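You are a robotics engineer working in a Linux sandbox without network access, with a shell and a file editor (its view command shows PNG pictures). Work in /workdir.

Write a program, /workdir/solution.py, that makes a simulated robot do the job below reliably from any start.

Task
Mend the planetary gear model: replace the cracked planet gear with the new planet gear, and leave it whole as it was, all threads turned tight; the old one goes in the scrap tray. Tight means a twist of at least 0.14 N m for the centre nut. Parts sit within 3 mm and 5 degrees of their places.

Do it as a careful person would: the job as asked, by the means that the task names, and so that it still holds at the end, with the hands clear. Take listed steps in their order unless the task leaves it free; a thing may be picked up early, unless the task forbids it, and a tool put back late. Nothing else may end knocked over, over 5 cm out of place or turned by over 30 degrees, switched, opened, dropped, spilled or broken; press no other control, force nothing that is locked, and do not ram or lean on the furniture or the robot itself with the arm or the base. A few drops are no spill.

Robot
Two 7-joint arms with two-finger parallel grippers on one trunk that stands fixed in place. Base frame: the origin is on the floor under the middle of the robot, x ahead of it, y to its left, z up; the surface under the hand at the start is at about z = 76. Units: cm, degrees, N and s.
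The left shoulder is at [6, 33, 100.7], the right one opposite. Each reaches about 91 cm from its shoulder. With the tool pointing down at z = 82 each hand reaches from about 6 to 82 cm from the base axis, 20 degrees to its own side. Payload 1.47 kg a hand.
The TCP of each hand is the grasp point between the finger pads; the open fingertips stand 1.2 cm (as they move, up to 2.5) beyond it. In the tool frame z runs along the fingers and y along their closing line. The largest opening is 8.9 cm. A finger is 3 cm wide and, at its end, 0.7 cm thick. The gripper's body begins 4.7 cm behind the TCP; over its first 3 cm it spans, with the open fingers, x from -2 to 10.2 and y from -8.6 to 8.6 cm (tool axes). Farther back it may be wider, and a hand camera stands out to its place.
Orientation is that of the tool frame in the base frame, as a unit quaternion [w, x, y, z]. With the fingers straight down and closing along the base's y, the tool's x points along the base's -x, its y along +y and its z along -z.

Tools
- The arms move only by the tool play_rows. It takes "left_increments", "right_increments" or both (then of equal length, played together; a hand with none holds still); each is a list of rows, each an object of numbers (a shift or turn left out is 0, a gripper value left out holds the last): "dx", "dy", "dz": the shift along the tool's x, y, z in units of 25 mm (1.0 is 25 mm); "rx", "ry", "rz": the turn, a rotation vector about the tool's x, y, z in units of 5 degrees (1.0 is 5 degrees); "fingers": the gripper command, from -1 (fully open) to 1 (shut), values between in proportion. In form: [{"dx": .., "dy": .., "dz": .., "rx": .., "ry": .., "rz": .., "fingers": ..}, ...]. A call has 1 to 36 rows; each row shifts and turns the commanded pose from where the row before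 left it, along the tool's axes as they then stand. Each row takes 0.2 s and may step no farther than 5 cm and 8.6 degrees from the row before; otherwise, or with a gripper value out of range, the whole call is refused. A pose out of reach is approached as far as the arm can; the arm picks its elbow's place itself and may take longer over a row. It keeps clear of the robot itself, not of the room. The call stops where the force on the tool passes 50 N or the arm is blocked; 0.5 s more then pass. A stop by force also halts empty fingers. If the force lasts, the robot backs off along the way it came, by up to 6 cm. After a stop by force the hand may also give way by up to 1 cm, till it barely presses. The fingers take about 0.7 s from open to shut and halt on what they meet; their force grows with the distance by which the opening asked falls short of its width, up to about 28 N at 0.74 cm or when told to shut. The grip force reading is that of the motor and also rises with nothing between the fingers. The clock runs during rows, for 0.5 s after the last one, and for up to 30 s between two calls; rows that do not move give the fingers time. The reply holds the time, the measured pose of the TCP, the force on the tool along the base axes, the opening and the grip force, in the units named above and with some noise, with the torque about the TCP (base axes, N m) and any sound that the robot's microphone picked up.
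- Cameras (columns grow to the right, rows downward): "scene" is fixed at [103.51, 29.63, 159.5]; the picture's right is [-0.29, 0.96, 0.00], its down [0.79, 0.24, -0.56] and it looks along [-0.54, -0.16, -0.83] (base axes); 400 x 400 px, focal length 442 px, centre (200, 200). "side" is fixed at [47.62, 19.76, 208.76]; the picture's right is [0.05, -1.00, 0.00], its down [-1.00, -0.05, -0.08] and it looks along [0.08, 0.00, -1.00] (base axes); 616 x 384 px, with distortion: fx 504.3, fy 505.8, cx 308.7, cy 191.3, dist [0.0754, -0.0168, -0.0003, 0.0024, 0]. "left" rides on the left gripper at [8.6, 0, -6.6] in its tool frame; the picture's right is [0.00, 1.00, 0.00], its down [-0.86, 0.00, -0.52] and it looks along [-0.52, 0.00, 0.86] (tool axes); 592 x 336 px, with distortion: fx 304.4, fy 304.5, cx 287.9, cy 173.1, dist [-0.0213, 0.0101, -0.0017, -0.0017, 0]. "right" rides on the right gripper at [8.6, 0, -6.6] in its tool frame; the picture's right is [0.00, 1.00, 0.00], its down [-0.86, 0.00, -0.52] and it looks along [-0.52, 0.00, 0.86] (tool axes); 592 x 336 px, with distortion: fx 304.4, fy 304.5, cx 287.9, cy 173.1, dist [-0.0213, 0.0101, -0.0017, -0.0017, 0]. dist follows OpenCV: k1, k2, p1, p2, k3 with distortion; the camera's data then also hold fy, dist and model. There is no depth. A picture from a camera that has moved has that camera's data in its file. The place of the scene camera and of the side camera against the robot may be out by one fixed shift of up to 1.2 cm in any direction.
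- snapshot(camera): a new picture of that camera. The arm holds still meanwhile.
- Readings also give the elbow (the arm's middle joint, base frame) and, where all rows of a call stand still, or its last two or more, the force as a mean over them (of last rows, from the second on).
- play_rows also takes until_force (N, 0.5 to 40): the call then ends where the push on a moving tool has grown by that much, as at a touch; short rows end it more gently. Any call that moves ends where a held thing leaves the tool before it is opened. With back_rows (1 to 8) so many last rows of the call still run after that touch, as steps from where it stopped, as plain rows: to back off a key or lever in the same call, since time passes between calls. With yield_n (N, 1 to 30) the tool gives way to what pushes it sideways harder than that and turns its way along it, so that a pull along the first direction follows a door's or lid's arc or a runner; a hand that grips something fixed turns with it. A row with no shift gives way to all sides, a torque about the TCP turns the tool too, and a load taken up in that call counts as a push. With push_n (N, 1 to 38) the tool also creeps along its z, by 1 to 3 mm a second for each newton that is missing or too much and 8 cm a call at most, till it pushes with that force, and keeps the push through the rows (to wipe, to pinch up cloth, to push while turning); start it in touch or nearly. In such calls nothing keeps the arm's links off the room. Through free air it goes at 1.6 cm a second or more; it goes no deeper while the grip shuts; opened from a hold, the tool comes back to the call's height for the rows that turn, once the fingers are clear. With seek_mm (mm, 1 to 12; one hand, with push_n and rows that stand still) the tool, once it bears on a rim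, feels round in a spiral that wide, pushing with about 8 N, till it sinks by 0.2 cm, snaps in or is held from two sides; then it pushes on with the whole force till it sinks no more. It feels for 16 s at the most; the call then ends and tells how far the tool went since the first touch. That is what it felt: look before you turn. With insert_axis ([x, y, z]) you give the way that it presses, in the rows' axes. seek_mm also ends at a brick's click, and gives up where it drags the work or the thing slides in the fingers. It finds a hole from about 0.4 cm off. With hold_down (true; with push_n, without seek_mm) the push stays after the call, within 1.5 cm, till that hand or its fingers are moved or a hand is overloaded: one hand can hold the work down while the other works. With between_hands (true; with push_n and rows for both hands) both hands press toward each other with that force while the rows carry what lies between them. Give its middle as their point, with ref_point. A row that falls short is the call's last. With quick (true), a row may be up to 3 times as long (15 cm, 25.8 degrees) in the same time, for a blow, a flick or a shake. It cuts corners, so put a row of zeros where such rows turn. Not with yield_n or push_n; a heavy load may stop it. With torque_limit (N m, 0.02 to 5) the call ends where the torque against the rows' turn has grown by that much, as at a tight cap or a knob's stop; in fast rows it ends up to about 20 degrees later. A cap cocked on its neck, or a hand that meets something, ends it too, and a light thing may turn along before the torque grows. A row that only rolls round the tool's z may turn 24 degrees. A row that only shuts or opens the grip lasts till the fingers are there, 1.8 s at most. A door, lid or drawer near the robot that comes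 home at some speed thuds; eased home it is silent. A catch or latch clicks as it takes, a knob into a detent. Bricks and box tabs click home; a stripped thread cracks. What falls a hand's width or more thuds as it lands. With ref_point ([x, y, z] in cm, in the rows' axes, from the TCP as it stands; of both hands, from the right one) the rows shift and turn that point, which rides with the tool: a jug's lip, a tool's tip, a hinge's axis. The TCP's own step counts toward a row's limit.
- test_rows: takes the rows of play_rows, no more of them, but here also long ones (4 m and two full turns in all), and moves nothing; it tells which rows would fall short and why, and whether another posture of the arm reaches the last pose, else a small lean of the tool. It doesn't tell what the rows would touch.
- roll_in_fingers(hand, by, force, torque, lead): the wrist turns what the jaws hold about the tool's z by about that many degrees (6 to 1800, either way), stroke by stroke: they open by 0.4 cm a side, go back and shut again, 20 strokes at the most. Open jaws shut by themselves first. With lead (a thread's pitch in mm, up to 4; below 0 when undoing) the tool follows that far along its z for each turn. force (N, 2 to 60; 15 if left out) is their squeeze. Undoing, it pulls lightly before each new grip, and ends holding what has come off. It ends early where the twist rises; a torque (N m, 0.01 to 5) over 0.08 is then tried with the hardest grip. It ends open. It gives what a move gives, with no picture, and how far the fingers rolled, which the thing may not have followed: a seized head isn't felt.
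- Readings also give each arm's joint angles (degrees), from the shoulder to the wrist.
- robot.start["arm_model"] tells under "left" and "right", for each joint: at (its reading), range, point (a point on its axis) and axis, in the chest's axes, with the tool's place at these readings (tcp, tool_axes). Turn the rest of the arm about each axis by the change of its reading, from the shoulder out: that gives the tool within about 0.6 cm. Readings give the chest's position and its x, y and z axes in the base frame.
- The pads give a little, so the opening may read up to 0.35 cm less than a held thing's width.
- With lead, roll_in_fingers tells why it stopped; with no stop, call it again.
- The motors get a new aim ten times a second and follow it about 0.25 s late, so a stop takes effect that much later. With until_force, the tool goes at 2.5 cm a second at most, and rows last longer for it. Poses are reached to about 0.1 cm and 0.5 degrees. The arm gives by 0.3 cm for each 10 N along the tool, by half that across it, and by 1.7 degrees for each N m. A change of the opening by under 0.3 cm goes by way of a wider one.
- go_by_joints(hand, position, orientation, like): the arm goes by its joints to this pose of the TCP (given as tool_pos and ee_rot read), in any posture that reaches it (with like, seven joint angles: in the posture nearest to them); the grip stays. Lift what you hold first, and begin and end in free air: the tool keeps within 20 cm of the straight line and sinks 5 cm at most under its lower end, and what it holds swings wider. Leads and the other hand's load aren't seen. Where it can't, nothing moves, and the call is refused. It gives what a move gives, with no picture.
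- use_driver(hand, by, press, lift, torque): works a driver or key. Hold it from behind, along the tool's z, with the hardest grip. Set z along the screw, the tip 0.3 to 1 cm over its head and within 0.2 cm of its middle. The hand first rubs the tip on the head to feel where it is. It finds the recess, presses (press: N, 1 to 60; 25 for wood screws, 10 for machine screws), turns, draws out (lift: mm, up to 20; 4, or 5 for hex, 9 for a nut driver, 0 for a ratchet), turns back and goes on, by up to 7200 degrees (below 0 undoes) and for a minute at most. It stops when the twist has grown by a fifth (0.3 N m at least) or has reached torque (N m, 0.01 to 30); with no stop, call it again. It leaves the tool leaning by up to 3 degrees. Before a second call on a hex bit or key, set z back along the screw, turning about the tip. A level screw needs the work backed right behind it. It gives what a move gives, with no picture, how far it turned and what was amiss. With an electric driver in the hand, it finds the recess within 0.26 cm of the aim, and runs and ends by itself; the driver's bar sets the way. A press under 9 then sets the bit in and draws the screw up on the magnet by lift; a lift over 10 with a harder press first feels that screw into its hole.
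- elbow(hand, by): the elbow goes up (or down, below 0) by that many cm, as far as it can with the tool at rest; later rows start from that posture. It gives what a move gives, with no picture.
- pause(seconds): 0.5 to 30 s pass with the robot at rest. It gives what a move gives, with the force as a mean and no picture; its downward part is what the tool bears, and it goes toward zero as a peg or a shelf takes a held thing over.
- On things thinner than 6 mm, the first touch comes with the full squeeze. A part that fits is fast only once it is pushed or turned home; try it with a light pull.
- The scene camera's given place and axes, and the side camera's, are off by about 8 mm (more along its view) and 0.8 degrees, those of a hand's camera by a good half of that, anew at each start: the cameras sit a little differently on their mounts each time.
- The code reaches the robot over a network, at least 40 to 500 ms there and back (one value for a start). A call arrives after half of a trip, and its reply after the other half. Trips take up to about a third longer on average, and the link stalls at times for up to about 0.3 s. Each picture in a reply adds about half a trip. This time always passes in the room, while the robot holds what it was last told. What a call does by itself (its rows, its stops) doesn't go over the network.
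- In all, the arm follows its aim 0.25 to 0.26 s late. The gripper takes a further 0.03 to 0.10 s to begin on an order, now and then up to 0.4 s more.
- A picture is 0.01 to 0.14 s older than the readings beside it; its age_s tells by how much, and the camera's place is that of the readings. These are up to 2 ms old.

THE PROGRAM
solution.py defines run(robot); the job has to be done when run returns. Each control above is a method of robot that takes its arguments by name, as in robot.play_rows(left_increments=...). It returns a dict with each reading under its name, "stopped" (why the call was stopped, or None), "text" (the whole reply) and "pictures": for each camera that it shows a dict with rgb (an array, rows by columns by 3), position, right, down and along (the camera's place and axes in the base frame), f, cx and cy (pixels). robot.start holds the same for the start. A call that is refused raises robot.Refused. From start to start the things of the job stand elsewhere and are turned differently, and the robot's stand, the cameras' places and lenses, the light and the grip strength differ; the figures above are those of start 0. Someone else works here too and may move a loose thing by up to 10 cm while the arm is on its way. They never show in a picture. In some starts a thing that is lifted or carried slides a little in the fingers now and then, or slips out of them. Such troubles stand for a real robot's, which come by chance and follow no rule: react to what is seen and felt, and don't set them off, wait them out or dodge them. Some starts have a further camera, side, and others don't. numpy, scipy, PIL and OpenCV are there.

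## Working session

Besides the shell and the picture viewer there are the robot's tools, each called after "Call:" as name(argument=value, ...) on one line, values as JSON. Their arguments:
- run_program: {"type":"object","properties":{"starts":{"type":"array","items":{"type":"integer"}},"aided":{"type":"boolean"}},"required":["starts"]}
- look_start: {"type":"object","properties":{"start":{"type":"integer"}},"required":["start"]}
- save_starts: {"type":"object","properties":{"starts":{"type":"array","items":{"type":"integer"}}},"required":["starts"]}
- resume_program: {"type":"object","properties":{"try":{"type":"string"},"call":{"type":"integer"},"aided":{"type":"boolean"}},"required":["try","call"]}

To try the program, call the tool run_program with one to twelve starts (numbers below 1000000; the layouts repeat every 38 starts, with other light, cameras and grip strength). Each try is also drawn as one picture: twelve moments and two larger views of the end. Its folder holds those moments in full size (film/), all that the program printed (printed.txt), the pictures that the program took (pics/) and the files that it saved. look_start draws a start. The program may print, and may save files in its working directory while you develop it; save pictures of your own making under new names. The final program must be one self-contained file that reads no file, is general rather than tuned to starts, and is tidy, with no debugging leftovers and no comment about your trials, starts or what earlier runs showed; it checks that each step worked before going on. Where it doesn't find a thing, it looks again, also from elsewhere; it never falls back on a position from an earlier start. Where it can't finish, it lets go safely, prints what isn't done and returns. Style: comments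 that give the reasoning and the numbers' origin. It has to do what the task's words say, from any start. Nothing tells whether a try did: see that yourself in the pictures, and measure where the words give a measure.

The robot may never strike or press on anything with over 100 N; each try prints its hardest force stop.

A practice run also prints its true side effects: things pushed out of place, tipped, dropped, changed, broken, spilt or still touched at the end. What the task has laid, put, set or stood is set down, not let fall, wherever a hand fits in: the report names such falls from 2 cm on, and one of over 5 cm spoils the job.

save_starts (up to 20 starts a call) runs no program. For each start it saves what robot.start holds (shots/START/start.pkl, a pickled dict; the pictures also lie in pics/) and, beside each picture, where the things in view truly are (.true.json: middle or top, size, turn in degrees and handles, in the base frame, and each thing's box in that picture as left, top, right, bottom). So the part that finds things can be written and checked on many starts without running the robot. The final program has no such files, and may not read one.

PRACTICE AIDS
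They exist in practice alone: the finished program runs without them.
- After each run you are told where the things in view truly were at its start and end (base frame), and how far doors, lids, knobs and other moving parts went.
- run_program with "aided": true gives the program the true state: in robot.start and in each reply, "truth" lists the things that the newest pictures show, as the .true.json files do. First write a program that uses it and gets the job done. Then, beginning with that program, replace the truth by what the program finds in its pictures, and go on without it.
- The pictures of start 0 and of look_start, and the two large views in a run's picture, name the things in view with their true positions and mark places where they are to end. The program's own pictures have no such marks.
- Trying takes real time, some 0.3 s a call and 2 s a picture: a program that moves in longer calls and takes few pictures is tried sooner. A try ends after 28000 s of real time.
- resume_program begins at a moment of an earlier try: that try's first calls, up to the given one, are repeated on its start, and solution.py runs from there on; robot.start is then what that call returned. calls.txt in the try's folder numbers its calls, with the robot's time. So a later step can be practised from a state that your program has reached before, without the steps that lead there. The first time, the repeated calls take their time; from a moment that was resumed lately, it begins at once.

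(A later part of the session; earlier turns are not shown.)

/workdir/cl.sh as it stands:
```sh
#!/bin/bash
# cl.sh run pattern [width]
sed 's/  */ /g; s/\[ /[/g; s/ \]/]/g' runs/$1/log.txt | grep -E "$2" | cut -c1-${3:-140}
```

```bash
cd /workdir && cat dev/a2_scene.py
```

```text
# ---------------------------------------------------------------------------
# Looking: keeps track of where everything is
# ---------------------------------------------------------------------------

# TCP height over the table at which a held gear, 3.75 under it, clears the post by 1 cm.
CARRY = 15.0
# From the shoulder to a place in free air, 35 cm over the table.
HOME = np.array([40, -5, 10])
# Points whose views from above cover the table within reach.
LOOKOUTS = [(62, 15), (62, 42), (62, -12), (44, 15), (78, 15), (44, 42), (44, -12), (76, 42), (72, -12)]
# A right fit finds over 0.7 of an outline in a near view, a wrong one under 0.5.
GOOD_SHARE, SURE_SHARE = 0.48, 0.7


class Scene:
    def __init__(self, robot, arm):
        self.robot, self.arm = robot, arm
        self.model = Model()
        self.loose = {}  # where each thing that is neither mounted nor held was last seen
        self.held = self.grasp = None  # the part in the fingers, and its pose in the tool frame
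        self.fallen = set()  # parts that have left the fingers and have not been seen upright since
        self.map = self.last_overview = None
        self.mount = np.zeros(6)
        self.camera_in_tool = camera_pose(robot.start["pictures"][arm.hand]).seen_from(arm.tool)

    def look(self):
        picture = self.robot.snapshot(camera=self.arm.hand)["pictures"][self.arm.hand]
        # The picture's own position is up to 0.1 cm at odds with the reading that the arm is steered by.
        tool = Body(None, self.arm.p, camera_pose(picture).R @ self.camera_in_tool.R.T)
        view = View(picture, self.camera_in_tool.carried_by(tool), self.mount)
        view.tool, view.in_hand = tool, finger_bodies(tool.p, tool.R, self.arm.width)
        dev_view(self, view)  # dev
        return view

    def others(self, thing=None, view=None):
        """All known bodies but this thing's; with a view, the held part's too."""
        bodies = self.model.bodies(without=thing) if RING in self.loose else []
        bodies += [body for key, body in self.loose.items() if key not in (thing, RING)]
        if view and self.held not in (None, thing):
            bodies.append(self.grasp.carried_by(view.tool))
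        return bodies

    def top_over(self, points, without):
        """The height of the table, or of the highest known thing but one, at each point."""
        tops = [body.top_over(points) for body in self.others(without)]
        return np.maximum(self.model.table, np.max(tops, 0))

    def rise(self):
        arm = self.arm
        above = at_height(arm.aim, self.model.table + CARRY)
        if arm.aim[2] < above[2] - 0.01:
            arm.go(above, None, self.needed_lean(above, arm.lean), step=2)

    def needed_lean(self, p, otherwise=(0, 0)):
        angle = self.arm.lean_to_reach(p)
        return lean_towards(self.arm.azimuth(p), angle) if angle else otherwise

    def hover(self, p, yaw=None):
        """Bring the hand over p at carrying height; where it has to lean, the camera goes outside."""
        arm = self.arm
        self.rise()
        p = at_height(p, self.model.table + CARRY)
        middle, play = arm.middle_yaw(p), 0 if arm.lean_to_reach(p) > 6 else arm.ROLL
        yaw = np.clip(arm.yaw if yaw is None else yaw, middle - play, middle + play)
        arm.go(p, yaw, self.needed_lean(p), rest=2)

    def straighten(self):
        """Undo the elbow's swing, which builds up with the hand's turns until a joint runs out."""
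        arm, home = self.arm, self.arm.shoulder + HOME
        if arm.stray > 25:
            note("   straighten", arm.reading("joint angles"))  # dev
            # A move by the joints may swing wide and sink by 5 cm, so the hand gets clear first.
            high = at_height(arm.aim, max(arm.aim[2], self.model.table + CARRY + 8))
            arm.go(high, None, self.needed_lean(high))
            arm.move(home, arm.middle_yaw(home), (0, 0))
            arm.unwind(home)

    def overview(self, xy):
        """A picture from 43 cm up; the lean of 25 degrees sets the camera nearly straight down."""
        arm = self.arm
        self.rise()
        self.straighten()
        outward = arm.azimuth(at_height(xy, 0))
        distance = min(flat_distance(xy, arm.shoulder), 72)
        arm.open_to(8.9)
        arm.go(at_height(arm.shoulder + distance * unit(outward), self.model.table + 33),
               outward + 180, lean_towards(outward, 25), rest=2)
        return self.look()

    # -- the model ---------------------------------------------------------

    def survey(self):
        """Find the model, calibrate the camera on it and measure how its parts stand."""
        arm, model = self.arm, self.model
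        centre = self.locate(RING).p
        middle, views, rings = arm.middle_yaw(centre), [], []
        arm.open_to(8.9)
        for yaw in middle + np.array([-135, -45, 45, 135]):
            self.hover(centre, yaw)
            views.append(self.look())
            rings.append(self.recognise(views[-1], RING, centre, 3))
            if rings[-1] is None:
                raise Mishap("the model is no longer where it was seen")
        # The camera's error turns with the hand, so it drops out of the mean of four ways round.
        centre = at_height(np.mean([ring.p for ring in rings], 0), model.table)
        shift = np.mean([(centre - ring.p) @ view.camera.R for ring, view in zip(rings, views)], 0)
        self.mount = self.mount + np.r_[shift, 0, 0, 0]
        # Only views with a lean tell the table's height from the camera's.
        for side in (90, -90):
            outward = arm.azimuth(centre)
            arm.go(centre + [0, 0, CARRY] - 4 * unit(outward + side) - 2 * unit(outward),
                   middle, lean_towards(outward + side, 20), rest=3)
            views.append(self.look())
        self.hover(centre)
        for view in views:
            view.set_mount(self.mount)
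        model.state[:4] = [*centre, rings[0].yaw]
        model.mounted = [OLD_GEAR, SPIDER, CRANK, COLLAR, NUT]
        self.calibrate(views, model.frame, (8, 5, 3, 2))
        for index, part in ((Model.CARRIER, SPIDER), (Model.SUN, CRANK), (Model.NUT, NUT)):
            self.scan(views[:2], index, np.arange(0, part.period, 2.0),
                      lambda state: [model.seat(part, state)])
        self.scan(views[:2], Model.PLANETS, np.arange(0, 24, 2.0),
                  lambda state: [model.planet(pin, state) for pin in range(3)])
        shares = self.calibrate(views, model.bodies, (3, 2, 1.5))
        note("survey", self.mount.round(2), model.state.round(2), np.round(shares, 2))  # dev
        dev_overlay("survey", views[1], model.bodies())  # dev
        if min(shares[0], *shares[-4:]) < 0.4:
            raise Mishap("the model does not look as expected")
        self.find_cracked_gear(views[:4])
        self.map = TableMap(model.axis)

    def scan(self, views, index, angles, bodies):
        """Set one angle of the model's state to the value that suits the pictures best."""
        def score(angle):
            self.model.state[index] = angle
            return sum(edge_score(view, bodies(self.model.state)) for view in views)
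        self.model.state[index] = max(angles, key=score)

    def calibrate(self, views, bodies, reaches):
        def scene(x, view):
            view.set_mount(x[:6])
            return bodies(x[6:]), []
        # The task gives the camera's error as about 0.5 cm and 0.5 degrees.
        x, shares = fit_edges(views, scene, np.r_[self.mount, self.model.state],
                              [0.5] * 6 + [1, 1, 0.3, 3, 3, 3, 3, 3], reaches)
        self.mount, self.model.state = x[:6], x[6:]
        return shares

    def find_cracked_gear(self, views):
        """The cracked gear is the faded one; the sound ones are orange like the new one."""
        model = self.model
        above = [model.seat(part) for part in (SPIDER, CRANK, COLLAR, NUT)]
        orange = [np.mean([colour_share(view, model.planet(pin, model.state), NEW_GEAR.hue, above)
                           for view in views]) for pin in range(3)]
        note("orange", np.round(orange, 2))  # dev
        faded, second, _ = np.argsort(orange)
        if orange[faded] > 0.6 * orange[second]:
            raise Mishap("no planet gear stands out as the cracked one")
        model.state[Model.CARRIER] += 120 * faded

    def track_model(self, view):
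        """Update the model from a near view; the board is loose and the gears turn freely."""
        model = self.model
        hiding = self.others(RING, view)[len(model.bodies()):]

        def refit():
            # The gears turn together, by x[8]; against each other they have a degree of play.
            def state(x):
                return start + x[:8] + x[8] * Model.TRAIN
            start = model.state
            x, shares = fit_edges([view], lambda x, _: (model.bodies(state(x)), hiding), np.zeros(9),
                                  [0.3, 0.3, 0.001, 2, 0.2, 1, 1, 4, 2])
            model.state = state(x)
            note("   model", model.state.round(2), np.round(shares, 2))  # dev
            return shares[0], max(shares[2:4])

        before = model.state.copy()
        ring, planets = refit()
        if ring < 0.5:
            dev_overlay("model", view, model.bodies())  # dev
            model.state = before
            found = self.locate(RING)
            model.state[[0, 1, 3]] = [*found.p[:2], found.yaw]
            raise Mishap("the model has been moved")
        if planets < 0.4:
            dev_overlay("train", view, model.bodies())  # dev
            states = [model.state + angle * Model.TRAIN for angle in np.arange(-20, 20.1, 0.5)]
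            model.state = max(states, key=lambda state: edge_score(view, model.bodies(state)[2:], hiding))
            refit()
        self.loose[RING] = model.frame(model.state)[0]

    def raised_gear(self):
        """Look at the open gear train: the kind, body and lift of a gear that is out of mesh, if any."""
        self.hover(self.model.axis)
        view = self.look()
        self.track_model(view)
        bodies = self.model.bodies()
        for part, seat in zip((NEW_GEAR, NEW_GEAR, SUN_GEAR), bodies[2:5]):
            hiding = [body for body in bodies if body is not seat]
            share = fit_body(view, seat, [0.02, 0.02, 0.02, 1, 1, 2], hiding)[1]
            note("   in mesh", round(share, 2))  # dev
            if share > SURE_SHARE:
                continue
            # It then rests on the teeth of the ring or a planet (0.9 cm up), or on both (1.8).
            guesses = [seat.moved(np.array([0, 0, lift, 0, 0, turn])) for lift in np.arange(0.5, 2.1, 0.1)
                       for turn in np.linspace(-12, 12, 9) * (1.25 if part is SUN_GEAR else 1)]
            guesses.sort(key=lambda body: -edge_score(view, [body]))
            fits = [fit_body(view, guess, [0.02, 0.02, 0.2, 2, 2, 4], hiding) for guess in guesses[:4]]
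            body, better = max(fits, key=lambda found: found[1])
            note("   raised?", (body.p - seat.p).round(2), round(better, 2))  # dev
            dev_overlay("raised", view, [body], hiding)  # dev
            if better > max(share + 0.15, GOOD_SHARE):
                return part, body, body.p[2] - seat.p[2]
        return None

    # -- single things -----------------------------------------------------

    def standing(self, shift):
        """How far a guess at a standing thing may be out; its height is sure after the survey."""
        return [shift, shift, 0.01 if self.map else 1.0, 0.01, 0.01, 8]

    def confirm(self, view, thing, guess, sigma):
        """The thing's body if it is near the guess, else None."""
        hiding = [] if thing is RING else self.others(thing, view)
        if colour_share(view, guess, thing.hue, hiding) < 0.3:
            return None
        body, share = fit_body(view, guess, sigma, hiding)
        if thing is RING:
            # The ring fits nearly as well a tooth further on, so the board settles its yaw.
            yaw = max(body.yaw + np.arange(84) * 360 / 84,
                      key=lambda yaw: edge_score(view, self.model.frame([*body.p, yaw])))
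            body, share = fit_body(view, Body(RING.shape, body.p, yaw), sigma)
        colour = colour_share(view, body, thing.hue, hiding)
        note("   confirm", thing.name, body.p.round(2), round(body.yaw, 1), "tilt", round(body.tilt, 1), "share", round(share, 2), "colour", round(colour, 2))  # dev
        dev_overlay(thing.name, view, [body], hiding)  # dev
        # The tray's rim is round and glossy, so from near by less of it shows as an edge.
        return body if share > GOOD_SHARE - 0.1 * (thing is TRAY) and colour > 0.5 else None

    def support(self, p):
        """Height of what a loose thing at p lies on: the tray's floor, the board or the table."""
        floors = [(self.model.frame(self.model.state)[1], BOARD_TOP), (self.loose.get(TRAY), TRAY_FLOOR)]
        for body, height in floors:
            if body and np.isfinite(body.top_over(p)):
                return self.model.table + height
        return self.model.table

    def is_in_tray(self, p, margin):
        """Whether p is inside the tray's rim of 12 by 10 cm by this margin."""
        tray = self.loose.get(TRAY)
        return tray is not None and (np.abs(tray.to_local(p)[:2]) + margin < [6, 5]).all()

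    def sightings(self, view, thing, centre, radius):
        """Likely upright poses of the thing, best first."""
        poses = likely_poses(view, thing, at_height(centre, self.model.table), radius)
        if self.map is None and radius < 20:
            # Before the survey the camera may be 2 cm off along its view, which tells in a near one.
            poses = [likely_poses(view, thing, at_height(centre, self.model.table + lift), radius)[0]
                     for lift in np.arange(-2.4, 2.5, 0.4)]
            poses.sort(key=lambda pose: -fit_body(view, pose, self.standing(0.5))[1])
        if isinstance(thing, Part):
            for pose in poses:
                # Seen from one place, a thing on something higher lies nearer along the same ray.
                face = view.project(pose.p + [0, 0, thing.face])
                level = self.support(view.on_plane(face, self.model.table + BOARD_TOP))
                pose.p = view.on_plane(face, level + thing.face) - [0, 0, thing.face]
            poses = [pose for pose in poses if flat_distance(pose.p, self.model.axis) > RING_RADIUS]
        if thing is CRANK:
            # In one view, a piece of the tray's red rim can pass for the crank.
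            poses = [pose for pose in poses if not self.is_in_tray(pose.cloud.mean(0), margin=-1)]
        return [pose for pose in poses if colour_share(view, pose, thing.hue) > 0.4]

    def recognise(self, view, thing, centre, radius):
        for guess in self.sightings(view, thing, centre, radius):
            body = self.confirm(view, thing, guess, self.standing(0.5))
            if body:
                return body
        return None

    def on_its_shaft(self, view, part):
        """The part's body if it is on its post or pin, seated or stuck higher up."""
        seat = self.model.seat(part)
        hiding = self.others(part, view)
        guesses = [seat.moved(np.array([0, 0, lift, 0, 0, turn]))
                   for lift in np.arange(0, part.entries[0] - part.seat + 0.1, 0.1)
                   for turn in {NUT: range(0, 60, 10), CRANK: range(-14, 15, 2)}.get(part, [0])]
        guesses.sort(key=lambda body: -edge_score(view, [body], hiding))
        sigma = [0.02, 0.02, 0.3, 1.5, 1.5, 4]
        guess = max([seat, *guesses[:3]], key=lambda body: fit_body(view, body, sigma, hiding)[1])
        return self.confirm(view, part, guess, sigma)

    def record(self, thing, body):
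        """Note that the thing has been seen seated in the model, or loose, or (None) not at all."""
        model = self.model
        if thing in model.mounted:
            model.mounted.remove(thing)
        if thing is not RING:
            self.loose.pop(thing, None)
        if body is None:
            return
        seat = isinstance(thing, Part) and model.is_on_shaft(thing, body) and model.seat(thing)
        if seat and body.p[2] - seat.p[2] < 0.15 and body.tilt < 5:
            model.mounted.append(thing)
            if thing is CRANK:
                model.play = wrap(body.yaw - seat.yaw)
        else:
            self.loose[thing] = body

    def inspect(self, thing, p):
        """Look for the thing from right over p, and note where it is."""
        self.hover(p)
        view = self.look()
        body = None
        if isinstance(thing, Part) and flat_distance(p, self.model.axis) < RING_RADIUS:
            self.track_model(view)
            body = self.on_its_shaft(view, thing)
        body = body or self.recognise(view, thing, p, 10)
        self.record(thing, body)
        return body

    def likely_places(self, thing, xy):
        """Places in reach, within 30 cm of xy, at which an overview shows something like the thing."""
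        view = self.overview(xy)
        for guess in self.sightings(view, thing, xy, 30):
            guess, share = fit_body(view, guess, self.standing(1))
            note("   sighting", thing.name, guess.p.round(1), round(share, 2))  # dev
            if share > 0.35 and self.arm.lean_to_reach(guess.p) < 40:
                yield guess.p

    def search(self, thing, xy):
        """Look for the thing, standing upright, around xy."""
        return next(filter(None, (self.inspect(thing, p) for p in self.likely_places(thing, xy))), None)

    def examine(self, part, p):
        """Look for the part near p from three sides, whichever way it lies: a score and its body."""
        arm, others, views = self.arm, self.others(part), []
        for turn in (-120, 0, 120):
            self.hover(p + 4 * unit(arm.azimuth(p) + turn), arm.middle_yaw(p) + turn)
            views.append(self.look())

        def fit(guess):
            change, (share,) = fit_edges(views, lambda x, _: ([guess.moved(x)], others), np.zeros(6),
                                         [0.4] * 3 + [10] * 3, (5, 3, 2, 1.5))
            body = guess.moved(change)
            colour = np.mean([colour_share(view, body, part.hue, others) for view in views])
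            cloud = body.cloud + [0, 0, 0.15]  # the fit's height may be that far out
            inside = [other.contains(cloud) for other in others]
            sunk = np.any([cloud[:, 2] < self.model.table, *inside], 0).mean()
            note("     fit", body.p.round(2), "tilt", round(body.tilt), "share", round(share, 2), "colour", round(colour, 2), "sunk", round(sunk, 2))  # dev
            return share * (share > GOOD_SHARE and colour > 0.5 and sunk < 0.06), body

        guesses = tumbled_poses(views, part, at_height(p, self.top_over(p, part) + 1.5),
                                lambda points: self.top_over(points, part))
        guesses += [*self.sightings(views[1], part, p, 5), self.model.seat(part)]
        score, body = max(map(fit, guesses), key=lambda found: found[0])
        note("   examined", part.name, p.round(1), body.p.round(2), "tilt", round(body.tilt), "score", round(score, 2))  # dev
        for view in views: dev_overlay("fallen " + part.name, view, [body], others)  # dev
        return score, body

    def traces(self, part, p):
        """Where a part lost at p may lie: where its colour has turned up, at p, or between the planets."""
        xy, before = self.last_overview
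        view, axis = self.overview(xy), self.model.axis
        # What lies on something higher is nearer along the same ray.
        places = [view.on_plane(view.project(place), self.top_over(place, part) + 1)
                  for place in changed_places(before, view, at_height(xy, self.model.table), part.hue)]
        note("   changes", np.round(places, 1).tolist(), "lost at", p.round(1))  # dev
        gaps = [2 * axis - self.model.planet(pin, self.model.state).p for pin in range(3)]
        places = [*sorted(places, key=lambda place: flat_distance(place, p)), p]
        places += gaps if part in (NUT, COLLAR) else []
        return [place for place in places if self.arm.lean_to_reach(at_height(place, axis[2] + 1)) < 40]

    def find_fallen(self, part, last, places):
        """Examine the places until the part is surely found, and note how it lies."""
        score, body = 0, None
        for place in places:
            score, body = max((score, body), self.examine(part, place), key=lambda found: found[0])
            if score > SURE_SHARE:
                break
        if not score:
            return None
        if part in TWO_FACED and body.R[:, 2] @ last.R[:, 2] < 0:
            body = body.turned_over()
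        level = self.support(body.p)
        standing = body.tilt < 5 and abs(body.p[2] - level) < 0.15
        if standing:
            body = Body(part.shape, at_height(body.p, level), body.yaw)
        if standing or self.model.is_on_shaft(part, body):
            self.fallen.discard(part)
        else:
            self.fallen.add(part)
        self.record(part, body)
        return body

    def locate(self, thing):
        """Where the thing is now: looks where it was last seen, then ever more widely."""
        last = self.model.seat(thing) if thing in self.model.mounted else self.loose.get(thing)
        body = None
        if last and thing not in self.fallen:
            body = self.inspect(thing, last.p) or self.search(thing, last.p)
        if last and isinstance(thing, Part) and self.last_overview:
            body = body or self.find_fallen(thing, last, self.traces(thing, last.cloud.mean(0)))
        for xy in sorted(LOOKOUTS, key=lambda xy: flat_distance(xy, last.p)) if last else LOOKOUTS:
            if last and thing in self.fallen:
                body = body or self.find_fallen(thing, last, self.likely_places(thing, xy))
            else:
                body = body or self.search(thing, xy)
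        if body is None:
            raise Unfinished(f"the {thing.name} is nowhere to be seen")
        return body

    # -- the table ---------------------------------------------------------

    def map_table(self, xy):
        """Bring the map up to date around xy; the fingers hide what is over 11 cm nearer than the hand."""
        xy = xy - 9 * unit(self.arm.azimuth(xy))
        view = self.overview(xy)
        self.last_overview = xy, view
        self.map.update(view, self.others())
        dev_map(self, view)  # dev

    def parking_spot(self, part):
        """The middle of a bare spot near the model with room for the part and the open fingers."""
        grid = self.map.grid
        taken = self.map.relief(self.others(part)) > 0
        from_model = np.linalg.norm(grid - self.model.axis, axis=2)
        from_shoulder = np.linalg.norm((grid - self.arm.shoulder)[..., :2], axis=2)
        # Under 15 cm the gripper's body would meet the crank; over 68 the arm is nearly stretched.
        in_range = (from_model > 15) & (from_shoulder > 30) & (from_shoulder < 68)
        # Best is near the model, yet with the gripper's body (11 cm) off clutter and the table's edge.
        cost = from_model - 0.7 * np.minimum(self.map.distance_to(self.map.clutter), 11)
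        # The big parts that are still to come off have the first choice.
        to_come = [big for big in (SPIDER, CRANK) if big in self.model.mounted and big is not part]
        for candidate in [*to_come, part]:
            room = self.map.distance_to(taken)
            usable = in_range & (room > candidate.room)
            if usable.any():
                spot = grid[usable][(cost - 1.5 * np.minimum(room, candidate.room + 1.5))[usable].argmin()]
                taken |= np.linalg.norm(grid - spot, axis=2) < candidate.room
        if not usable.any():
            raise Unfinished(f"there is no room on the table for the {part.name}")
        return spot
```

```bash
cd /workdir && sed 's/  */ /g; s/\[ /[/g; s/ \]/]/g' runs/039_start126/log.txt | awk '/DROP sun crank/{f=1} f' | grep -v " fit " | head -50 | cut -c1-220; cat dev/devtools.py; cat dev/probe_drop2.py
```

```text
DROP sun crank dist 2.9 height 11.2 [54.03 14.89 89.93]
MISHAP taking the sun crank off dropped on purpose
 look 39 t 526.3 [48.2 18.8 109.] yaw 161 lean [-8. -24.] w 8.87 J [10 -26 7 130 5 50 -4] stray 8
 changes [[60.5, 13.2, 80.9]] lost at [57. 13.2 88.2]
 look 40 t 531.5 [57.3 10.6 91.] yaw 40 lean [0. 0.] w 8.87 J [17 20 8 101 -3 59 -114] stray 7
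 look 41 t 535.7 [64.2 11.8 91.] yaw 160 lean [0. 0.] w 8.87 J [27 32 -10 82 6 66 -4] stray 7
 look 42 t 539.9 [59.7 17.1 91.] yaw 280 lean [0. 0.] w 8.87 J [44 23 -32 100 14 61 107] stray 27
 examined sun crank [60.5 13.2 80.9] [60.68 9.54 81.05] tilt 94 score 0.72
 rescue cost 110
 settled 3 [0.02 -0.01 -0.01]
grip [61.76 9.58 82.72] 155 [-0. -0.] w 2.45 2.34 F [2.1 0.5 0.6]
 ease up [0. -0.8 -0.5] 1.19
 pose cost 0
 park [41.8 15.5 76.] 214 [28. -41.]
 carry 19.0 109 [13 14 14 9 8 7 7]
 ease up [-0.1 -0.5 0.] 1.19
MISHAP taking the sun crank off the hand was stopped on its way with the sun crank
 pose cost 0
 park [41.8 15.5 76.] 214 [28. -41.]
 carry 11.0 65 [13 11 10 9 9]
 ease up [0.2 -0.3 -0.6] 1.19
MISHAP taking the sun crank off the hand was stopped on its way with the sun crank
 pose cost 0
 park [41.8 15.5 76.] 214 [28. -41.]
 carry 5.0 26 [12 12]
MISHAP taking the sun crank off the left hand was stopped
 pose cost 0
 park [41.8 15.5 76.] 214 [28. -41.]
 carry 0.0 0 [12]
MISHAP taking the sun crank off the left hand was stopped
 pose cost 0
 park [41.8 15.5 76.] 214 [28. -41.]
 carry 0.0 0 [12]
MISHAP taking the sun crank off the left hand was stopped
 pose cost 0
 park [41.8 15.5 76.] 214 [28. -41.]
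 carry 0.0 0 [12]
MISHAP taking the sun crank off the left hand was stopped
 pose cost 0
 park [41.8 15.5 76.] 214 [28. -41.]
 carry 0.0 0 [12]
MISHAP taking the sun crank off the left hand was stopped
 pose cost 0
 park [41.8 15.5 76.] 214 [28. -41.]
 carry 0.0 0 [12]
MISHAP taking the sun crank off the left hand was stopped
 pose cost 0
 park [41.8 15.5 76.] 214 [28. -41.]
 carry 0.0 0 [12]
MISHAP taking the sun crank off the left hand was stopped


# ---- dev only ----
import time as _time, os as _os, pickle as _pickle
_D = dict(n=0, log=None, k=0)
np.set_printoptions(suppress=True, linewidth=200)
def note(*a):
    print(*a, file=_D['log'], flush=True)
def dev_start(robot):
    _D.update(n=0, k=0, log=open('log.txt', 'w'), t0=_time.process_time(), views=[])
    snap = robot.snapshot
    class R: pass
    _D['robot'] = robot
def dev_end(job):
    note('END t', job.arm.reply['time_s'], 'cpu', round(_time.process_time() - _D['t0']), 'pictures', _D['n'])
def dev_stop(arm):
    s = arm.reply['stopped'] or 'OUT OF REACH'
    extra = [l[:100] for l in arm.reply['text'].split('\n') if not l.startswith(('time_s', 'left_', 'right_', 'chest', 'left joints', 'right joints', 'stopped in'))]
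    if 'as was asked' not in s or extra: note('   STOP', arm.reply['time_s'], s[:110], extra, arm.p, 'w', arm.width)
def dev_view(scene, view):
    _D['n'] += 1; view.n = _D['n']
    note('  look', view.n, 't', scene.arm.reply['time_s'], view.tool.p.round(1), 'yaw', round(scene.arm.yaw), 'lean', scene.arm.lean.round(), 'w', scene.arm.width, 'J', scene.arm.reading('joint angles').round().astype(int), 'stray', round(scene.arm.stray))
    _D['views'].append(dict(n=view.n, mount=scene.mount.copy(), w=scene.arm.width, tool=(view.tool.p, view.tool.R), camera=(view.camera.p, view.camera.R), state=scene.model.state.copy(), mounted=[p.name for p in scene.model.mounted], held=scene.held and scene.held.name, loose={k.name: (b.p, b.R) for k, b in scene.loose.items()}, fits=[]))
    _pickle.dump(_D['views'], open('views.pkl', 'wb'))
def dev_overlay(tag, view, fitted, hiding=()):
    _D['k'] += 1
    _D['views'][view.n - 1]['fits'].append((tag, fitted[0].p, fitted[0].R))
    cv2.imwrite('o%03d_%d_%s.jpg' % (view.n, _D['k'], tag.replace(' ', '_')), overlay(view, fitted, hiding, pad=25))
def dev_map(scene, view):
    m = scene.map
    top = view.from_above(view.smooth, m.grid[180, 180], 45, m.CELL)[1][:, :, ::-1].copy()
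    top[m.clutter] = top[m.clutter] * 0.5 + [0, 0, 120]
    cv2.imwrite('map%03d.png' % view.n, top[::-1, ::-1].astype(np.uint8))


# ---- practice only: lets each part fall once while it is taken off, and ends after the scrapping
_attempt, _follow, _steps = Job.attempt, Arm.follow, Job.steps
def attempt(self, what, step):
    _D['drop'] = what not in _D.setdefault('done', set()); _D['done'].add(what); _D['job'] = self
    _D.setdefault('rng', np.random.default_rng(int(abs(self.arm.p[0] * 1000 + self.arm.p[1] * 77 + 1e4 * self.arm.reading('force').sum()))))
    def timed():
        if self.arm.reply['time_s'] > 2100: raise Unfinished('practice time is over')
        return step()
    return _attempt(self, what, timed)
def follow(self, poses):
    job = _D['job']
    if _D['drop'] and self.reply['time_s'] < 1600:
        want = _D['rng'].uniform(*((2, 5) if job.scene.held is COLLAR else (1.5, 12)))
        d = [flat_distance(p[0], job.model.axis) for p in poses]
        k = int(np.argmin(np.abs(np.array(d) - want)))
        _D['drop'] = False
        _follow(self, poses[:k + 1])
        note('DROP', job.scene.held.name, 'dist', round(d[k], 1), 'height', round(job.held_body().p[2] - 76, 1), self.p)
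        self.open_to(self.width + 0.8); self.play([{}] * 2); self.open_to(0)
        raise Mishap('dropped on purpose')
    return _follow(self, poses)
Job.attempt, Arm.follow, Job.steps = attempt, follow, lambda self: _steps(self)[:5]
_print = print
def print(*a, **k):
    if 'file' in k or not str(a[0]).startswith('While'): _print(*a, **k)
```

```bash
cd /workdir && for s in 128 129; do echo "#### $s"; ./cl.sh 039_start$s "=====|MISHAP|STOP|DROP|rescue|examined|ease|grip " 190 | tail -42; done; ls runs/039_start126 | head -20
```

```text
#### 128
===== taking the centre nut off t 90.4
grip [56.84 21.02 87.69] 28 [-0. 0.] w 2.6 2.58 F [-0.1 0.3 0.]
DROP centre nut dist 6.2 height 8.5 [62.14 24.13 87.2]
MISHAP taking the centre nut off dropped on purpose
 examined centre nut [61.7 21.3 80.8] [62.69 22.75 80.56] tilt 104 score 0.0
 examined centre nut [58.9 16.7 80.8] [62.49 18.78 78.53] tilt 79 score 0.0
 examined centre nut [52.2 23.2 80.8] [55.48 25.64 80.03] tilt 63 score 0.0
 examined centre nut [71.3 27.4 77.] [71.84 27.36 75.94] tilt 2 score 0.86
===== taking the crank collar off t 375.3
grip [56.66 21.06 86.53] 169 [-0. -0.] w 2.2 2.19 F [-0.4 -0.2 -0.4]
DROP crank collar dist 4.5 height 11.1 [59.86 18.15 89.84]
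MISHAP taking the crank collar off dropped on purpose
 examined crank collar [61.6 12.8 79.1] [61.7 12.71 78.04] tilt 4 score 0.83
grip [61.72 12.66 80.8] 136 [-0. -0.] w 2.2 2.21 F [0.7 0.7 -0.2]
===== taking the sun crank off t 487.8
grip [56.6 21.11 85.11] 150 [-0. -0.] w 2.46 2.44 F [0. -0.2 -0.3]
DROP sun crank dist 2.9 height 11.0 [53.95 19.97 89.66]
MISHAP taking the sun crank off dropped on purpose
 examined sun crank [59.9 18. 79.1] [58.47 14.89 81.08] tilt 80 score 0.73
 rescue cost 99
grip [60.11 14.29 82.27] 130 [19. 16.] w 2.84 1.24 F [1.6 2.3 -0.2]
 ease up [0.6 0.3 -1.5] 1.22
 ease up [0.1 -0.2 -0.4] 1.22
MISHAP taking the sun crank off the hand was stopped on its way with the sun crank
 examined sun crank [41.6 21.2 77.] [44.48 20.69 79.28] tilt 89 score 0.7
 examined sun crank [51.7 24.5 80.8] [54.67 24.51 83.09] tilt 132 score 0.0
 examined sun crank [56.4 21.4 83.5] [57.98 26.33 84.9] tilt 68 score 0.0
 examined sun crank [70.5 39. 77.] [70.08 40.97 77.13] tilt 99 score 0.0
 examined sun crank [41.5 21. 79.2] [44.48 20.7 79.29] tilt 89 score 0.7
 rescue cost 70
MISHAP taking the sun crank off the left hand was stopped
 examined sun crank [41.9 21.3 77.] [44.57 20.47 79.37] tilt 89 score 0.71
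 rescue cost 70
grip [40.23 22.2 79.29] 297 [-22. -11.] w 3.13 2.03 F [-2.7 1.1 7.2]
 ease up [-0.4 0. 0.] 1.65
 examined sun crank [40.9 20.2 77.] [40.16 18.1 75.98] tilt 2 score 0.8
===== taking the spider off t 943.5
MISHAP taking the spider off the model has been moved
 examined spider [29. 4.6 77.] [32.23 8.49 76.69] tilt 83 score 0.0
 examined spider [38.7 51.3 77.] [36.47 53.81 75.49] tilt 97 score 0.0
 examined spider [30. 45.9 77.] [31.4 45.5 78.48] tilt 105 score 0.0
 examined spider [53.5 21.5 81.6] [50.43 22.62 87.78] tilt 147 score 0.0
#### 129
 examined sun crank [57.3 15.5 79.7] [54.72 16.1 80.84] tilt 26 score 0.78
 rescue cost 51
grip [56.86 15.43 83.] 196 [7. -24.] w 5.3 3.85 F [-8.1 3.7 8.9]
 ease up [-1.9 -1.6 -1.5] 3.43
MISHAP taking the sun crank off the sun crank is caught
 examined sun crank [58.7 15.1 79.7] [55.75 15.17 81.01] tilt 47 score 0.0
 examined sun crank [64.6 18.4 80.9] [63.69 18.44 81.84] tilt 118 score 0.0
 examined sun crank [58. 14.3 81.] [55.76 15.18 81.02] tilt 47 score 0.0
 examined sun crank [54.9 15.7 78.1] [55.21 15.59 81.33] tilt 45 score 0.51
 rescue cost 63
 STOP 1200.0 stopped in row 1 (left hand): the force on the tool passed its limit at 50 N (the readings are from after the ['stops so far: 1, the hardest at 50 N'] [57.12 14.23 82.44] w 2.46
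grip [57.12 14.23 82.44] 215 [0. -0.] w 6.37 2.46 F [0.2 -0.2 0.8]
 ease up [-0.1 0.6 -0.8] 2.36
 STOP 1215.9 stopped in row 4 (left hand): the force on the tool changed by as much as was asked; the commanded pose now li ['stops so far: 1, the hardest at 50 N'] [44.76 15.19 78.86] w 2.3
 examined sun crank [58.2 15.6 79.7] [55.21 12.91 81.1] tilt 22 score 0.81
 rescue cost 34
grip [57.5 14.27 82.53] 211 [0. -0.] w 2.18 1.41 F [-0.4 -0.2 0.2]
 ease up [-0.4 0.8 -0.3] 1.41
 STOP 1293.8 stopped in row 8 (left hand): the force on the tool changed by as much as was asked; the commanded pose now li ['stops so far: 1, the hardest at 50 N'] [45.29 15.21 78.88] w 1.4
 examined sun crank [45. 15.1 77.] [43.36 13.71 76.05] tilt 1 score 0.88
===== taking the spider off t 1321.4
MISHAP taking the spider off the model has been moved
grip [62.26 14.54 83.51] 169 [-0. -0.] w 5.94 5.92 F [-0.4 -0.1 2.1]
DROP spider dist 6.6 height 10.2 [60.24 9.53 88.5]
MISHAP taking the spider off dropped on purpose
 examined spider [59.9 7.9 79.1] [59.71 6.52 79.13] tilt 180 score 0.84
 rescue cost 44
grip [59.64 3.74 80.21] 89 [25. -1.] w 2.99 2.81 F [-1.1 -0.3 0.2]
 ease up [0.3 -0.1 0.4] 2.81
 STOP 1459.0 stopped in row 7 (left hand): the force on the tool changed by as much as was asked; the commanded pose now li ['stops so far: 1, the hardest at 50 N'] [53.76 -4.71 78.93] w 2.8
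 examined spider [54.2 -0.8 77.] [54.17 -1.83 76.] tilt 0 score 0.77
===== taking the centre nut off t 1481.8
 examined centre nut [61.5 19.2 80.] [63.66 20.52 80.08] tilt 93 score 0.76
 rescue cost 83
grip [63.81 20.11 83.01] 77 [-0. 0.] w 2.84 2.04 F [-0.4 1.1 5.6]
 ease up [0. 0. -0.9] 2.04
 STOP 1571.4 stopped in row 12 (left hand): the force on the tool changed by as much as was asked; the commanded pose now l ['stops so far: 1, the hardest at 50 N'] [46.12 8.96 79.03] w 2.0
 examined centre nut [63.7 21. 80.9] [61.3 22.06 79.32] tilt 102 score 0.0
 examined centre nut [48.3 10. 77.3] [47.65 9.96 76.02] tilt 1 score 0.94
===== scrapping the cracked gear t 1620.5
grip [61.84 12.56 82.69] 83 [-0. 0.] w 1.88 1.87 F [-0.3 -0.4 -1.5]
 STOP 1680.9 stopped in row 14 (left hand): the force on the tool changed by as much as was asked; the commanded pose now l ['stops so far: 1, the hardest at 50 N'] [66.05 37.31 80.21] w 1.8
calls.txt
film
film.png
log.txt
map013.png
map014.png
map025.png
map036.png
o002_1_gear_model.jpg
o003_2_gear_model.jpg
o004_3_gear_model.jpg
o004_6_survey.jpg
o005_4_gear_model.jpg
o006_5_gear_model.jpg
o010_7_scrap_tray.jpg
o012_8_new_planet_gear.jpg
o015_9_centre_nut.jpg
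o016_10_in_hand.jpg
o016_11_grasp_centre_nut.jpg
o018_12_fallen_centre_nut.jpg
```

```bash
cd /workdir && sed 's/  */ /g; s/\[ /[/g; s/ \]/]/g' runs/039_start128/log.txt | awk '/===== taking the spider/{f=1} f' | grep -v " fit " | head -24 | cut -c1-200; grep -E "^survey|   model" runs/039_start128/log.txt | head -5; ls runs/039_start128 | grep -E "model|train|spider" | tail -20; cat dev/v2_parts.py
```

```text
===== taking the spider off t 943.5
 straighten [45. -20.8 -28.7 144.8 -12.7 54.5 125.3]
 look 70 t 973.1 [47.9 23.2 108.9] yaw 167 lean [-6. -24.] w 8.84 J [10 -28 2 133 2 51 -1] stray 3
 look 71 t 976.8 [56.6 21.4 90.8] yaw 167 lean [0. 0.] w 8.84 J [10 12 3 112 -1 56 1] stray 3
 model [56.51 21.15 75.99 -90.31 0.34 -0.42 60.96 3.42] [0.22 0.12 0.2 0.29 0.39 0.18 0.17 0.33 0.23]
 look 72 t 979.1 [56.6 21.4 90.9] yaw 167 lean [0. 0.] w 8.84 J [10 12 3 112 -1 56 1] stray 3
 confirm gear model [53.42 21.45 75.99] -87.5 tilt 0.0 share 0.79 colour 0.81
MISHAP taking the spider off the model has been moved
 look 73 t 986.7 [44.7 23.8 108.9] yaw 166 lean [-6. -24.] w 8.84 J [10 -35 3 137 2 53 -2] stray 3
 look 74 t 990.4 [53.6 21.6 91.1] yaw 166 lean [0. 0.] w 8.84 J [9 7 4 118 -1 55 0] stray 4
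 model [53.43 21.43 75.99 -87.64 0.24 0.04 60.68 3.42] [0.65 0.8 0.31 0.34 0.51 0.45 0.69 0.28 0.37]
 model [53.43 21.43 75.99 -87.7 -17.64 32.32 -19.66 3.42] [0.65 0.75 0.3 0.33 0.55 0.63 0.71 0.34 0.42]
 confirm spider [53.43 21.42 81.27] -106.0 tilt 1.0 share 0.44 colour 0.86
 confirm spider [45.76 17.94 78.09] 90.6 tilt 0.0 share 0.36 colour 1.0
 confirm spider [60.64 27.88 78.09] 46.8 tilt 0.0 share 0.12 colour 0.99
 look 75 t 997.6 [53.3 21.4 109.3] yaw 166 lean [-6. -24.] w 8.84 J [9 -18 4 123 1 49 -1] stray 4
 sighting spider [42.9 19.5 76.] 0.43
 look 76 t 1001.7 [43.1 19.8 90.9] yaw 166 lean [0. 0.] w 8.84 J [11 -10 8 138 2 52 5] stray 8
 confirm spider [44.95 17.64 78.09] 85.9 tilt 0.0 share 0.25 colour 1.0
 confirm spider [42.48 24.82 75.99] 70.8 tilt 0.0 share 0.19 colour 1.0
 confirm spider [47.11 27.34 78.09] 18.3 tilt 0.0 share 0.09 colour 0.98
 confirm spider [37.7 19.2 75.99] 49.2 tilt 0.0 share 0.09 colour 1.0
 sighting spider [30.9 -3. 76.] 0.25
 sighting spider [62.6 32.1 76.] 0.35
survey [ 0.13  0.15  0.06 -0.09  0.15 -0.01] [ 56.81  20.98  75.99 -89.85  -0.02  -0.19  59.96   2.49] [0.82 0.93 0.72 0.77 0.7  0.71 0.44 0.72 0.9  0.7  0.95 0.73]
   model [ 56.83  21.    75.99 -89.94  -0.12   0.17  58.88   3.52] [0.72 0.97 0.76 0.85 0.47 0.73 0.4  0.89 0.86 0.6  1.   0.74]
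   model [ 56.61  21.08  75.99 -89.24   0.01   0.    59.28   3.42] [0.7  0.95 0.75 0.74 0.47 0.71 0.65 0.89 0.85 0.5  0.77]
   model [ 56.57  21.1   75.99 -89.32  -0.01   0.08  59.52   3.42] [0.69 0.82 0.75 0.77 0.73 0.68 0.71 0.9  0.88 0.6 ]
   model [ 56.51  21.15  75.99 -90.31   0.34  -0.42  60.96   3.42] [0.22 0.12 0.2  0.29 0.39 0.18 0.17 0.33 0.23]
o085_77_fallen_spider.jpg
o086_78_fallen_spider.jpg
o087_79_fallen_spider.jpg
o088_80_fallen_spider.jpg
o089_81_fallen_spider.jpg
o091_82_spider.jpg
o091_83_spider.jpg
o091_84_spider.jpg
o091_85_spider.jpg
o092_86_spider.jpg
o092_87_spider.jpg
o092_88_spider.jpg
o094_89_spider.jpg
o094_90_spider.jpg
o094_91_spider.jpg
o094_92_spider.jpg
o097_93_spider.jpg
o097_94_spider.jpg
o097_95_spider.jpg
o097_96_spider.jpg


# ---------------------------------------------------------------------------
# The things of the job. A shape's origin is on its axis, at its underside;
# the parts that never leave the board have theirs on the table.
# ---------------------------------------------------------------------------

PIN_RADIUS = 3.375  # module 0.25 cm, (12 sun teeth + 15 planet teeth) / 2
PINS = [PIN_RADIUS * unit(120 * k)[:2] for k in range(3)]
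BOARD_TOP, PLANET_SEAT, RING_TOP, PIN_TOP, HEXAGON_TOP, POST_TOP = 2.1, 2.9, 3.85, 6.5, 7.75, 10.1
RING_RADIUS = 6.4
TRAY_FLOOR = 0.4

BOARD = Shape([(box(-10, 10, -9.6, 8.0), 0, BOARD_TOP)], spacing=0.4)
POST = Shape([(circle(0.39), HEXAGON_TOP, POST_TOP - 0.05)])
CARRIER = Shape([(circle(4.5, corners=96), 2.6, 2.72)]
                + [(circle(0.37, *xy), 2.72, PIN_TOP - 0.08) for xy in PINS])
SUN = Shape([(star(12, [(1.18, 0.2), (1.5, 0.16), (1.72, 0.06)]), PLANET_SEAT, 3.8),
             (circle(0.9), 3.8, 6.55), (circle(0.82, corners=6), 6.55, HEXAGON_TOP)])
GEAR = Shape([(star(15, [(1.56, 0.21), (1.85, 0.17), (2.1, 0.06)]), 0.05, 0.9),
              (circle(1.57), 0.9, 1.0), (circle(0.95), 1.0, 2.3)],
             [(circle(0.41), 0, 2.3)], spacing=0.08)
FINGER = Shape([(box(-1.6, 1.6, -0.05, 0.85), -0.1, 2.0), (box(-1.6, 1.6, -0.05, 1.6), 2.0, 5.0),
                (box(-1.9, 1.9, 0.3, 4.5), 4.2, 8.0)], spacing=1)


@dataclass(eq=False)
class Thing:
    name: str
    shape: Shape
    hue: object  # None for a grey thing
    period: float  # the turn after which it looks the same
    face: float  # height of its most telling outline


@dataclass(eq=False)
class Part(Thing):
    seat: float  # height of its underside in the model
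    entries: tuple  # heights at which it has to slip over or between something
    width: float  # between the pads
    tip: float = 0.2  # the fingertips stay this far over its underside
    grip_period: float = 15.0  # the hand's yaw is the part's plus a multiple of this
    grip_yaw: float = 0.0  # ... plus this
    off_centre: float = 0.0  # shift of the grip along the closing line
    room: float = 4.0  # radius around its middle that it takes up with the open fingers
    key: float = np.inf  # radius of the hexagon, pins or teeth that it has to line up with


def lobes():
    a = np.linspace(0, 2 * np.pi, 96, endpoint=False)
    return (1.355 + 0.095 * np.cos(6 * a))[:, None] * np.c_[np.cos(a), np.sin(a)]


RING = Thing("gear model", Shape(
    [(circle(RING_RADIUS, corners=120), BOARD_TOP, RING_TOP)]
    + [(circle(0.78, *(6.9 * unit(45 + 90 * k)[:2])), BOARD_TOP, 2.5) for k in range(4)],
    [(star(42, [(5.03, 0.31), (5.55, 0.12)]), 0, RING_TOP)]), BLUE, 180, RING_TOP)
TRAY = Thing("scrap tray", Shape(
    [(rounded_box(6.0, 5.0, 0.75), 2.75, 2.9), (rounded_box(5.75, 4.75, 0.6), 0, 2.75)],
    [(rounded_box(5.66, 4.66, 0.45), TRAY_FLOOR, 2.9)], spacing=0.25), RED, 180, 2.9)
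NUT = Part("centre nut", Shape(
    [(lobes(), 0, 1.4)], [(circle(0.42), 0, 1.4)], [(circle(0.66), 1.4)], spacing=0.08),
    BLUE, 60, 1.4, seat=8.9, entries=(POST_TOP,), width=2.6, grip_period=60)
COLLAR = Part("crank collar", Shape(
    [(circle(1.1), 0, 1.0)], [(circle(0.47), 0, 1.0)], spacing=0.08),
    GREEN, 15, 1.0, seat=7.78, entries=(POST_TOP,), width=2.2)
# The crank is held by its hub, with the arm running out between the fingers.
CRANK = Part("sun crank", Shape(
    [(circle(1.23), 0, 1.2), (box(0.9, 5.0, -0.7, 0.7), 0, 0.8), (circle(0.8, 5.0), 0, 3.4)],
    [(circle(0.9, corners=6), 0, 1.2)], spacing=0.1),
    RED, 360, 0.9, seat=6.57, entries=(POST_TOP, HEXAGON_TOP), width=2.46, grip_period=180,
    room=5.2, key=0.8)
# One pad bears on the end of a spider arm and the other between the two other arms.
SPIDER = Part("spider", Shape(
    [(circle(1.5), 0, 1.0)] + [(circle(0.95, *xy), 0, 1.0) for xy in PINS]
    + [(turned(box(1.2, 2.8, -0.65, 0.65), 120 * k), 0, 1.0) for k in range(3)],
    [(circle(0.95), 0, 1.0)] + [(circle(0.48, *xy), 0, 1.0) for xy in PINS], spacing=0.1),
    None, 120, 1.0, seat=5.2, entries=(HEXAGON_TOP, PIN_TOP + 0.05), width=5.94,
    grip_period=60, grip_yaw=30, off_centre=1.34, room=6.3, key=PIN_RADIUS)
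# The sun stays on the post; if it has to be put back in mesh, it is taken by its hexagon.
SUN_GEAR = Part("sun gear", SUN, YELLOW, 60, 3.8, seat=0, entries=(), width=1.42, tip=6.7, grip_period=60)
OLD_GEAR, NEW_GEAR = (
    Part(name, GEAR, hue, 24, 0.9, seat=PLANET_SEAT, entries=(PIN_TOP, RING_TOP + 0.05),
         width=1.88, tip=1.25, key=1.5)
    for name, hue in (("cracked planet gear", CREAM), ("new planet gear", ORANGE)))
TWO_FACED = (NUT, COLLAR, SPIDER)  # these look the same upside down


def fingertip(width):
    """How far the fingertips stand beyond the TCP; they swing out as the hand closes."""
    return float(np.interp(width, [3, 4, 5, 7, 8.9], [2.5, 2.41, 2.3, 1.88, 1.25]))


def finger_bodies(p, R, width):
    return [Body(FINGER, p + R @ [0, side * width / 2, fingertip(width)],
                 R @ np.diag([-side, side, -1.0])) for side in (1, -1)]


class Model:
    """The board with what is mounted on it.

    The state is x, y of the post, the table's height, the board's yaw, and against
    the board the angles of the carrier (its pin 0 bears the cracked gear), the
    planets, the sun with its crank, and the nut. The ring has 42 = 3 x 14 teeth and
    the sun 12 = 3 x 4, so the teeth of all three planets stand parallel.
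    """
    CARRIER, PLANETS, SUN, NUT = 4, 5, 6, 7
    # What one degree of the carrier does to the rest: 1 - 42/15 and 1 + 42/12.
    TRAIN = np.array([0, 0, 0, 0, 1, -1.8, 4.5, 0])

    def __init__(self):
        self.state = np.array([0, 0, NOMINAL_TABLE, 0, 0, 0, 0, 0], float)
        self.mounted = []
        self.play = 0.0  # the mounted crank's angle against the sun; its hexagon is 0.14 cm oversize

    @property
    def axis(self):
        return self.state[:3].copy()

    @property
    def table(self):
        return self.state[2]

    def planet(self, pin, state):
        return Body(GEAR, state[:3] + PIN_RADIUS * unit(state[3] + state[self.CARRIER] + 120 * pin)
                    + [0, 0, PLANET_SEAT], state[3] + state[self.PLANETS])

    def seat(self, part, state=None):
        state = self.state if state is None else state
        if part.shape is GEAR:
            return self.planet(0, state)
        angle = {SPIDER: self.CARRIER, CRANK: self.SUN}.get(part, self.NUT)
        play = self.play if part is CRANK and part in self.mounted else 0
        return Body(part.shape, state[:3] + [0, 0, part.seat], state[3] + state[angle] + play)

    def is_on_shaft(self, part, body):
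        return flat_distance(body.p, self.seat(part).p) < 0.3 and body.tilt < 15

    def frame(self, state):
        return [Body(RING.shape, state[:3], state[3]), Body(BOARD, state[:3], state[3])]

    def bodies(self, state=None, without=None):
        """Ring, board, two planets, sun, carrier, post, and then the mounted parts."""
        state = self.state if state is None else state
        return (self.frame(state) + [self.planet(1, state), self.planet(2, state),
                                     Body(SUN, state[:3], state[3] + state[self.SUN]),
                                     Body(CARRIER, state[:3], state[3] + state[self.CARRIER]),
                                     Body(POST, state[:3], 0)]
                + [self.seat(part, state) for part in self.mounted if part is not without])
```

```bash
cd /workdir && cat /tmp/t_rescue.py 2>/dev/null | head -30; cat lib.py | head -60; ls runs/039_start128/pics | head -8; ls runs/039_start128/pics | wc -l; cat build.py; ls runs/*/o*train* | wc -l
```

```text
import pickle,sys,time,types
sys.path.insert(0,'/workdir')
import solution as S, numpy as np
S._D['log']=sys.stdout
robot=types.SimpleNamespace(start=pickle.load(open('/workdir/shots/0/start.pkl','rb')))
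names={t.name:t for t in (S.NUT,S.COLLAR,S.CRANK,S.SPIDER,S.OLD_GEAR,S.NEW_GEAR,S.TRAY,S.RING)}
def case(run,name,near):
    V=pickle.load(open(f'/workdir/runs/037_start{run}/views.pkl','rb'))
    c=[(np.linalg.norm(p-near),v,p,R) for v in V for tag,p,R in v['fits'] if name in tag]
    d,v,p,R=min(c,key=lambda x:x[0])
    job=S.Job(robot); sc=job.scene; sc.model.state=v['state']; sc.model.mounted=[names[n] for n in v['mounted']]
    sc.loose={names[k]:S.Body(names[k].shape,*b) for k,b in v['loose'].items()}
    part=names[name]; body=S.Body(part.shape,p,R); sc.loose[part]=body
    t=time.time(); print('##',run,name,p.round(1),'tilt',round(body.tilt),'yaw',round(body.yaw),'axis',sc.model.axis.round(1), 'mid', body.cloud.mean(0).round(1))
    if body.tilt<5: g=job.grip_pose(part,body); print('  usual',g[0].round(1),round(g[1]),'hemmed',job.is_hemmed_in(part,body))
    try:
        pose,w=job.rescue_pose(part,body); print('  ',pose[0].round(1),round(pose[1]),pose[2].round(),'w',round(w,2),'t',round(time.time()-t,1))
    except S.Unfinished as e: print('  ',e)
case(122,'sun crank',[54.01,10.04,78.06]); case(121,'sun crank',[55.75,16.38,79.93]); case(112,'spider',[61.85,18.96,81.39])
case(119,'crank collar',[64.13,14.68,80.16]); case(117,'spider',[66.82,11.37,78.07]); case(114,'spider',[61.76,28.74,78.02])
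case(116,'sun crank',[61.67,23.41,83.03]); case(116,'cracked planet gear',[72.44,32.44,78.3]); case(120,'crank collar',[69.12,38.47,76.02])
import numpy as np, cv2, pickle
from scipy.spatial.transform import Rotation as Rot

def quat_to_R(q):
    return Rot.from_quat([q[1], q[2], q[3], q[0]]).as_matrix()

def down(yaw=0.0, lean=0.0):
    """tool pointing down, turned by yaw about base z; lean about tool y"""
    R0 = np.diag([-1.0, 1.0, -1.0])
    return Rot.from_euler('z', yaw, degrees=True).as_matrix() @ R0 @ Rot.from_euler('y', lean, degrees=True).as_matrix()

class Arm:
    def __init__(s, robot, hand):
        s.robot, s.hand = robot, hand
        s.r = robot.start
    def upd(s, r):
        s.r = r
        return r
    @property
    def p(s): return np.array(s.r[s.hand + '_tool_pos'], float)
    @property
    def R(s): return quat_to_R(s.r[s.hand + '_ee_rot'])
    @property
    def F(s): return np.array(s.r[s.hand + '_force'], float)
    @property
    def M(s): return np.array(s.r[s.hand + '_moment'], float)
    @property
    def w(s): return s.r[s.hand + '_grip_width']
    def rows(s, p, R=None, step=3.0, dstep=7.0, p0=None, R0=None):
        p0 = s.p if p0 is None else p0
        R0 = s.R if R0 is None else R0
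        R = R0 if R is None else R
        p = np.array(p, float)
        rv = Rot.from_matrix(R0.T @ R).as_rotvec(degrees=True)
        n = int(max(1, np.ceil(np.linalg.norm(p - p0) / step), np.ceil(np.linalg.norm(rv) / dstep)))
        out = []
        for i in range(n):
            Ri = R0 @ Rot.from_rotvec(rv * i / n, degrees=True).as_matrix()
            d = Ri.T @ (p - p0) / n / 2.5
            out.append(dict(dx=d[0], dy=d[1], dz=d[2], rx=rv[0] / n / 5, ry=rv[1] / n / 5, rz=rv[2] / n / 5))
        return [{k: float(v) for k, v in r.items()} for r in out]
    def play(s, rows, **kw):
        for i in range(0, len(rows), 36):
            s.upd(s.robot.play_rows(**{s.hand + '_increments': rows[i:i + 36]}, **kw))
            if s.r['stopped']: break
        return s.r
    def go(s, p, R=None, step=3.0, dstep=7.0, **kw):
        return s.play(s.rows(p, R, step, dstep), **kw)
    def grip(s, width):
        f = float(np.clip(1 - 2 * width / 8.9, -1, 1))
        return s.play([dict(fingers=f)])
    def snap(s, cam=None):
        r = s.robot.snapshot(camera=cam or s.hand)
        return r
    def show(s, tag=''):
        print(tag, 't', s.r['time_s'], 'p', s.p, 'F', s.F, 'M', s.M, 'w', s.w, s.r[s.hand + '_grip_force'], 'yaw', round(float(np.degrees(np.arctan2(-s.R[1,0], -s.R[0,0]))),1)); extra(s.r)

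def truth(r, names=None):
    for t in r.get('truth', []):
        if names is None or any(n in t['name'] for n in names):
000_left.json
000_left.png
000_right.json
000_right.png
000_scene.json
000_scene.png
000_side.json
000_side.png
212
"""build.py dev|final [extra file]: joins the pieces into solution.py"""
import sys,re
mode=sys.argv[1]
src=''.join(open(f'dev/{f}.py').read() for f in ('head','v1_core','v2_parts','v3_find','a1_arm','a2_scene','a3_job'))
if mode=='dev':
    u=open('dev/util.py').read()
    src+=open('dev/devtools.py').read()+u[u.index('def overlay'):u.index('def sheet')]
    for f in sys.argv[2:]: src+=open(f).read()
else:
    src=''.join(l for l in src.splitlines(True) if not l.rstrip().endswith('# dev'))
open('solution.py','w').write(src); compile(src,'solution.py','exec'); print(mode,src.count('\n'),'lines')
10
```

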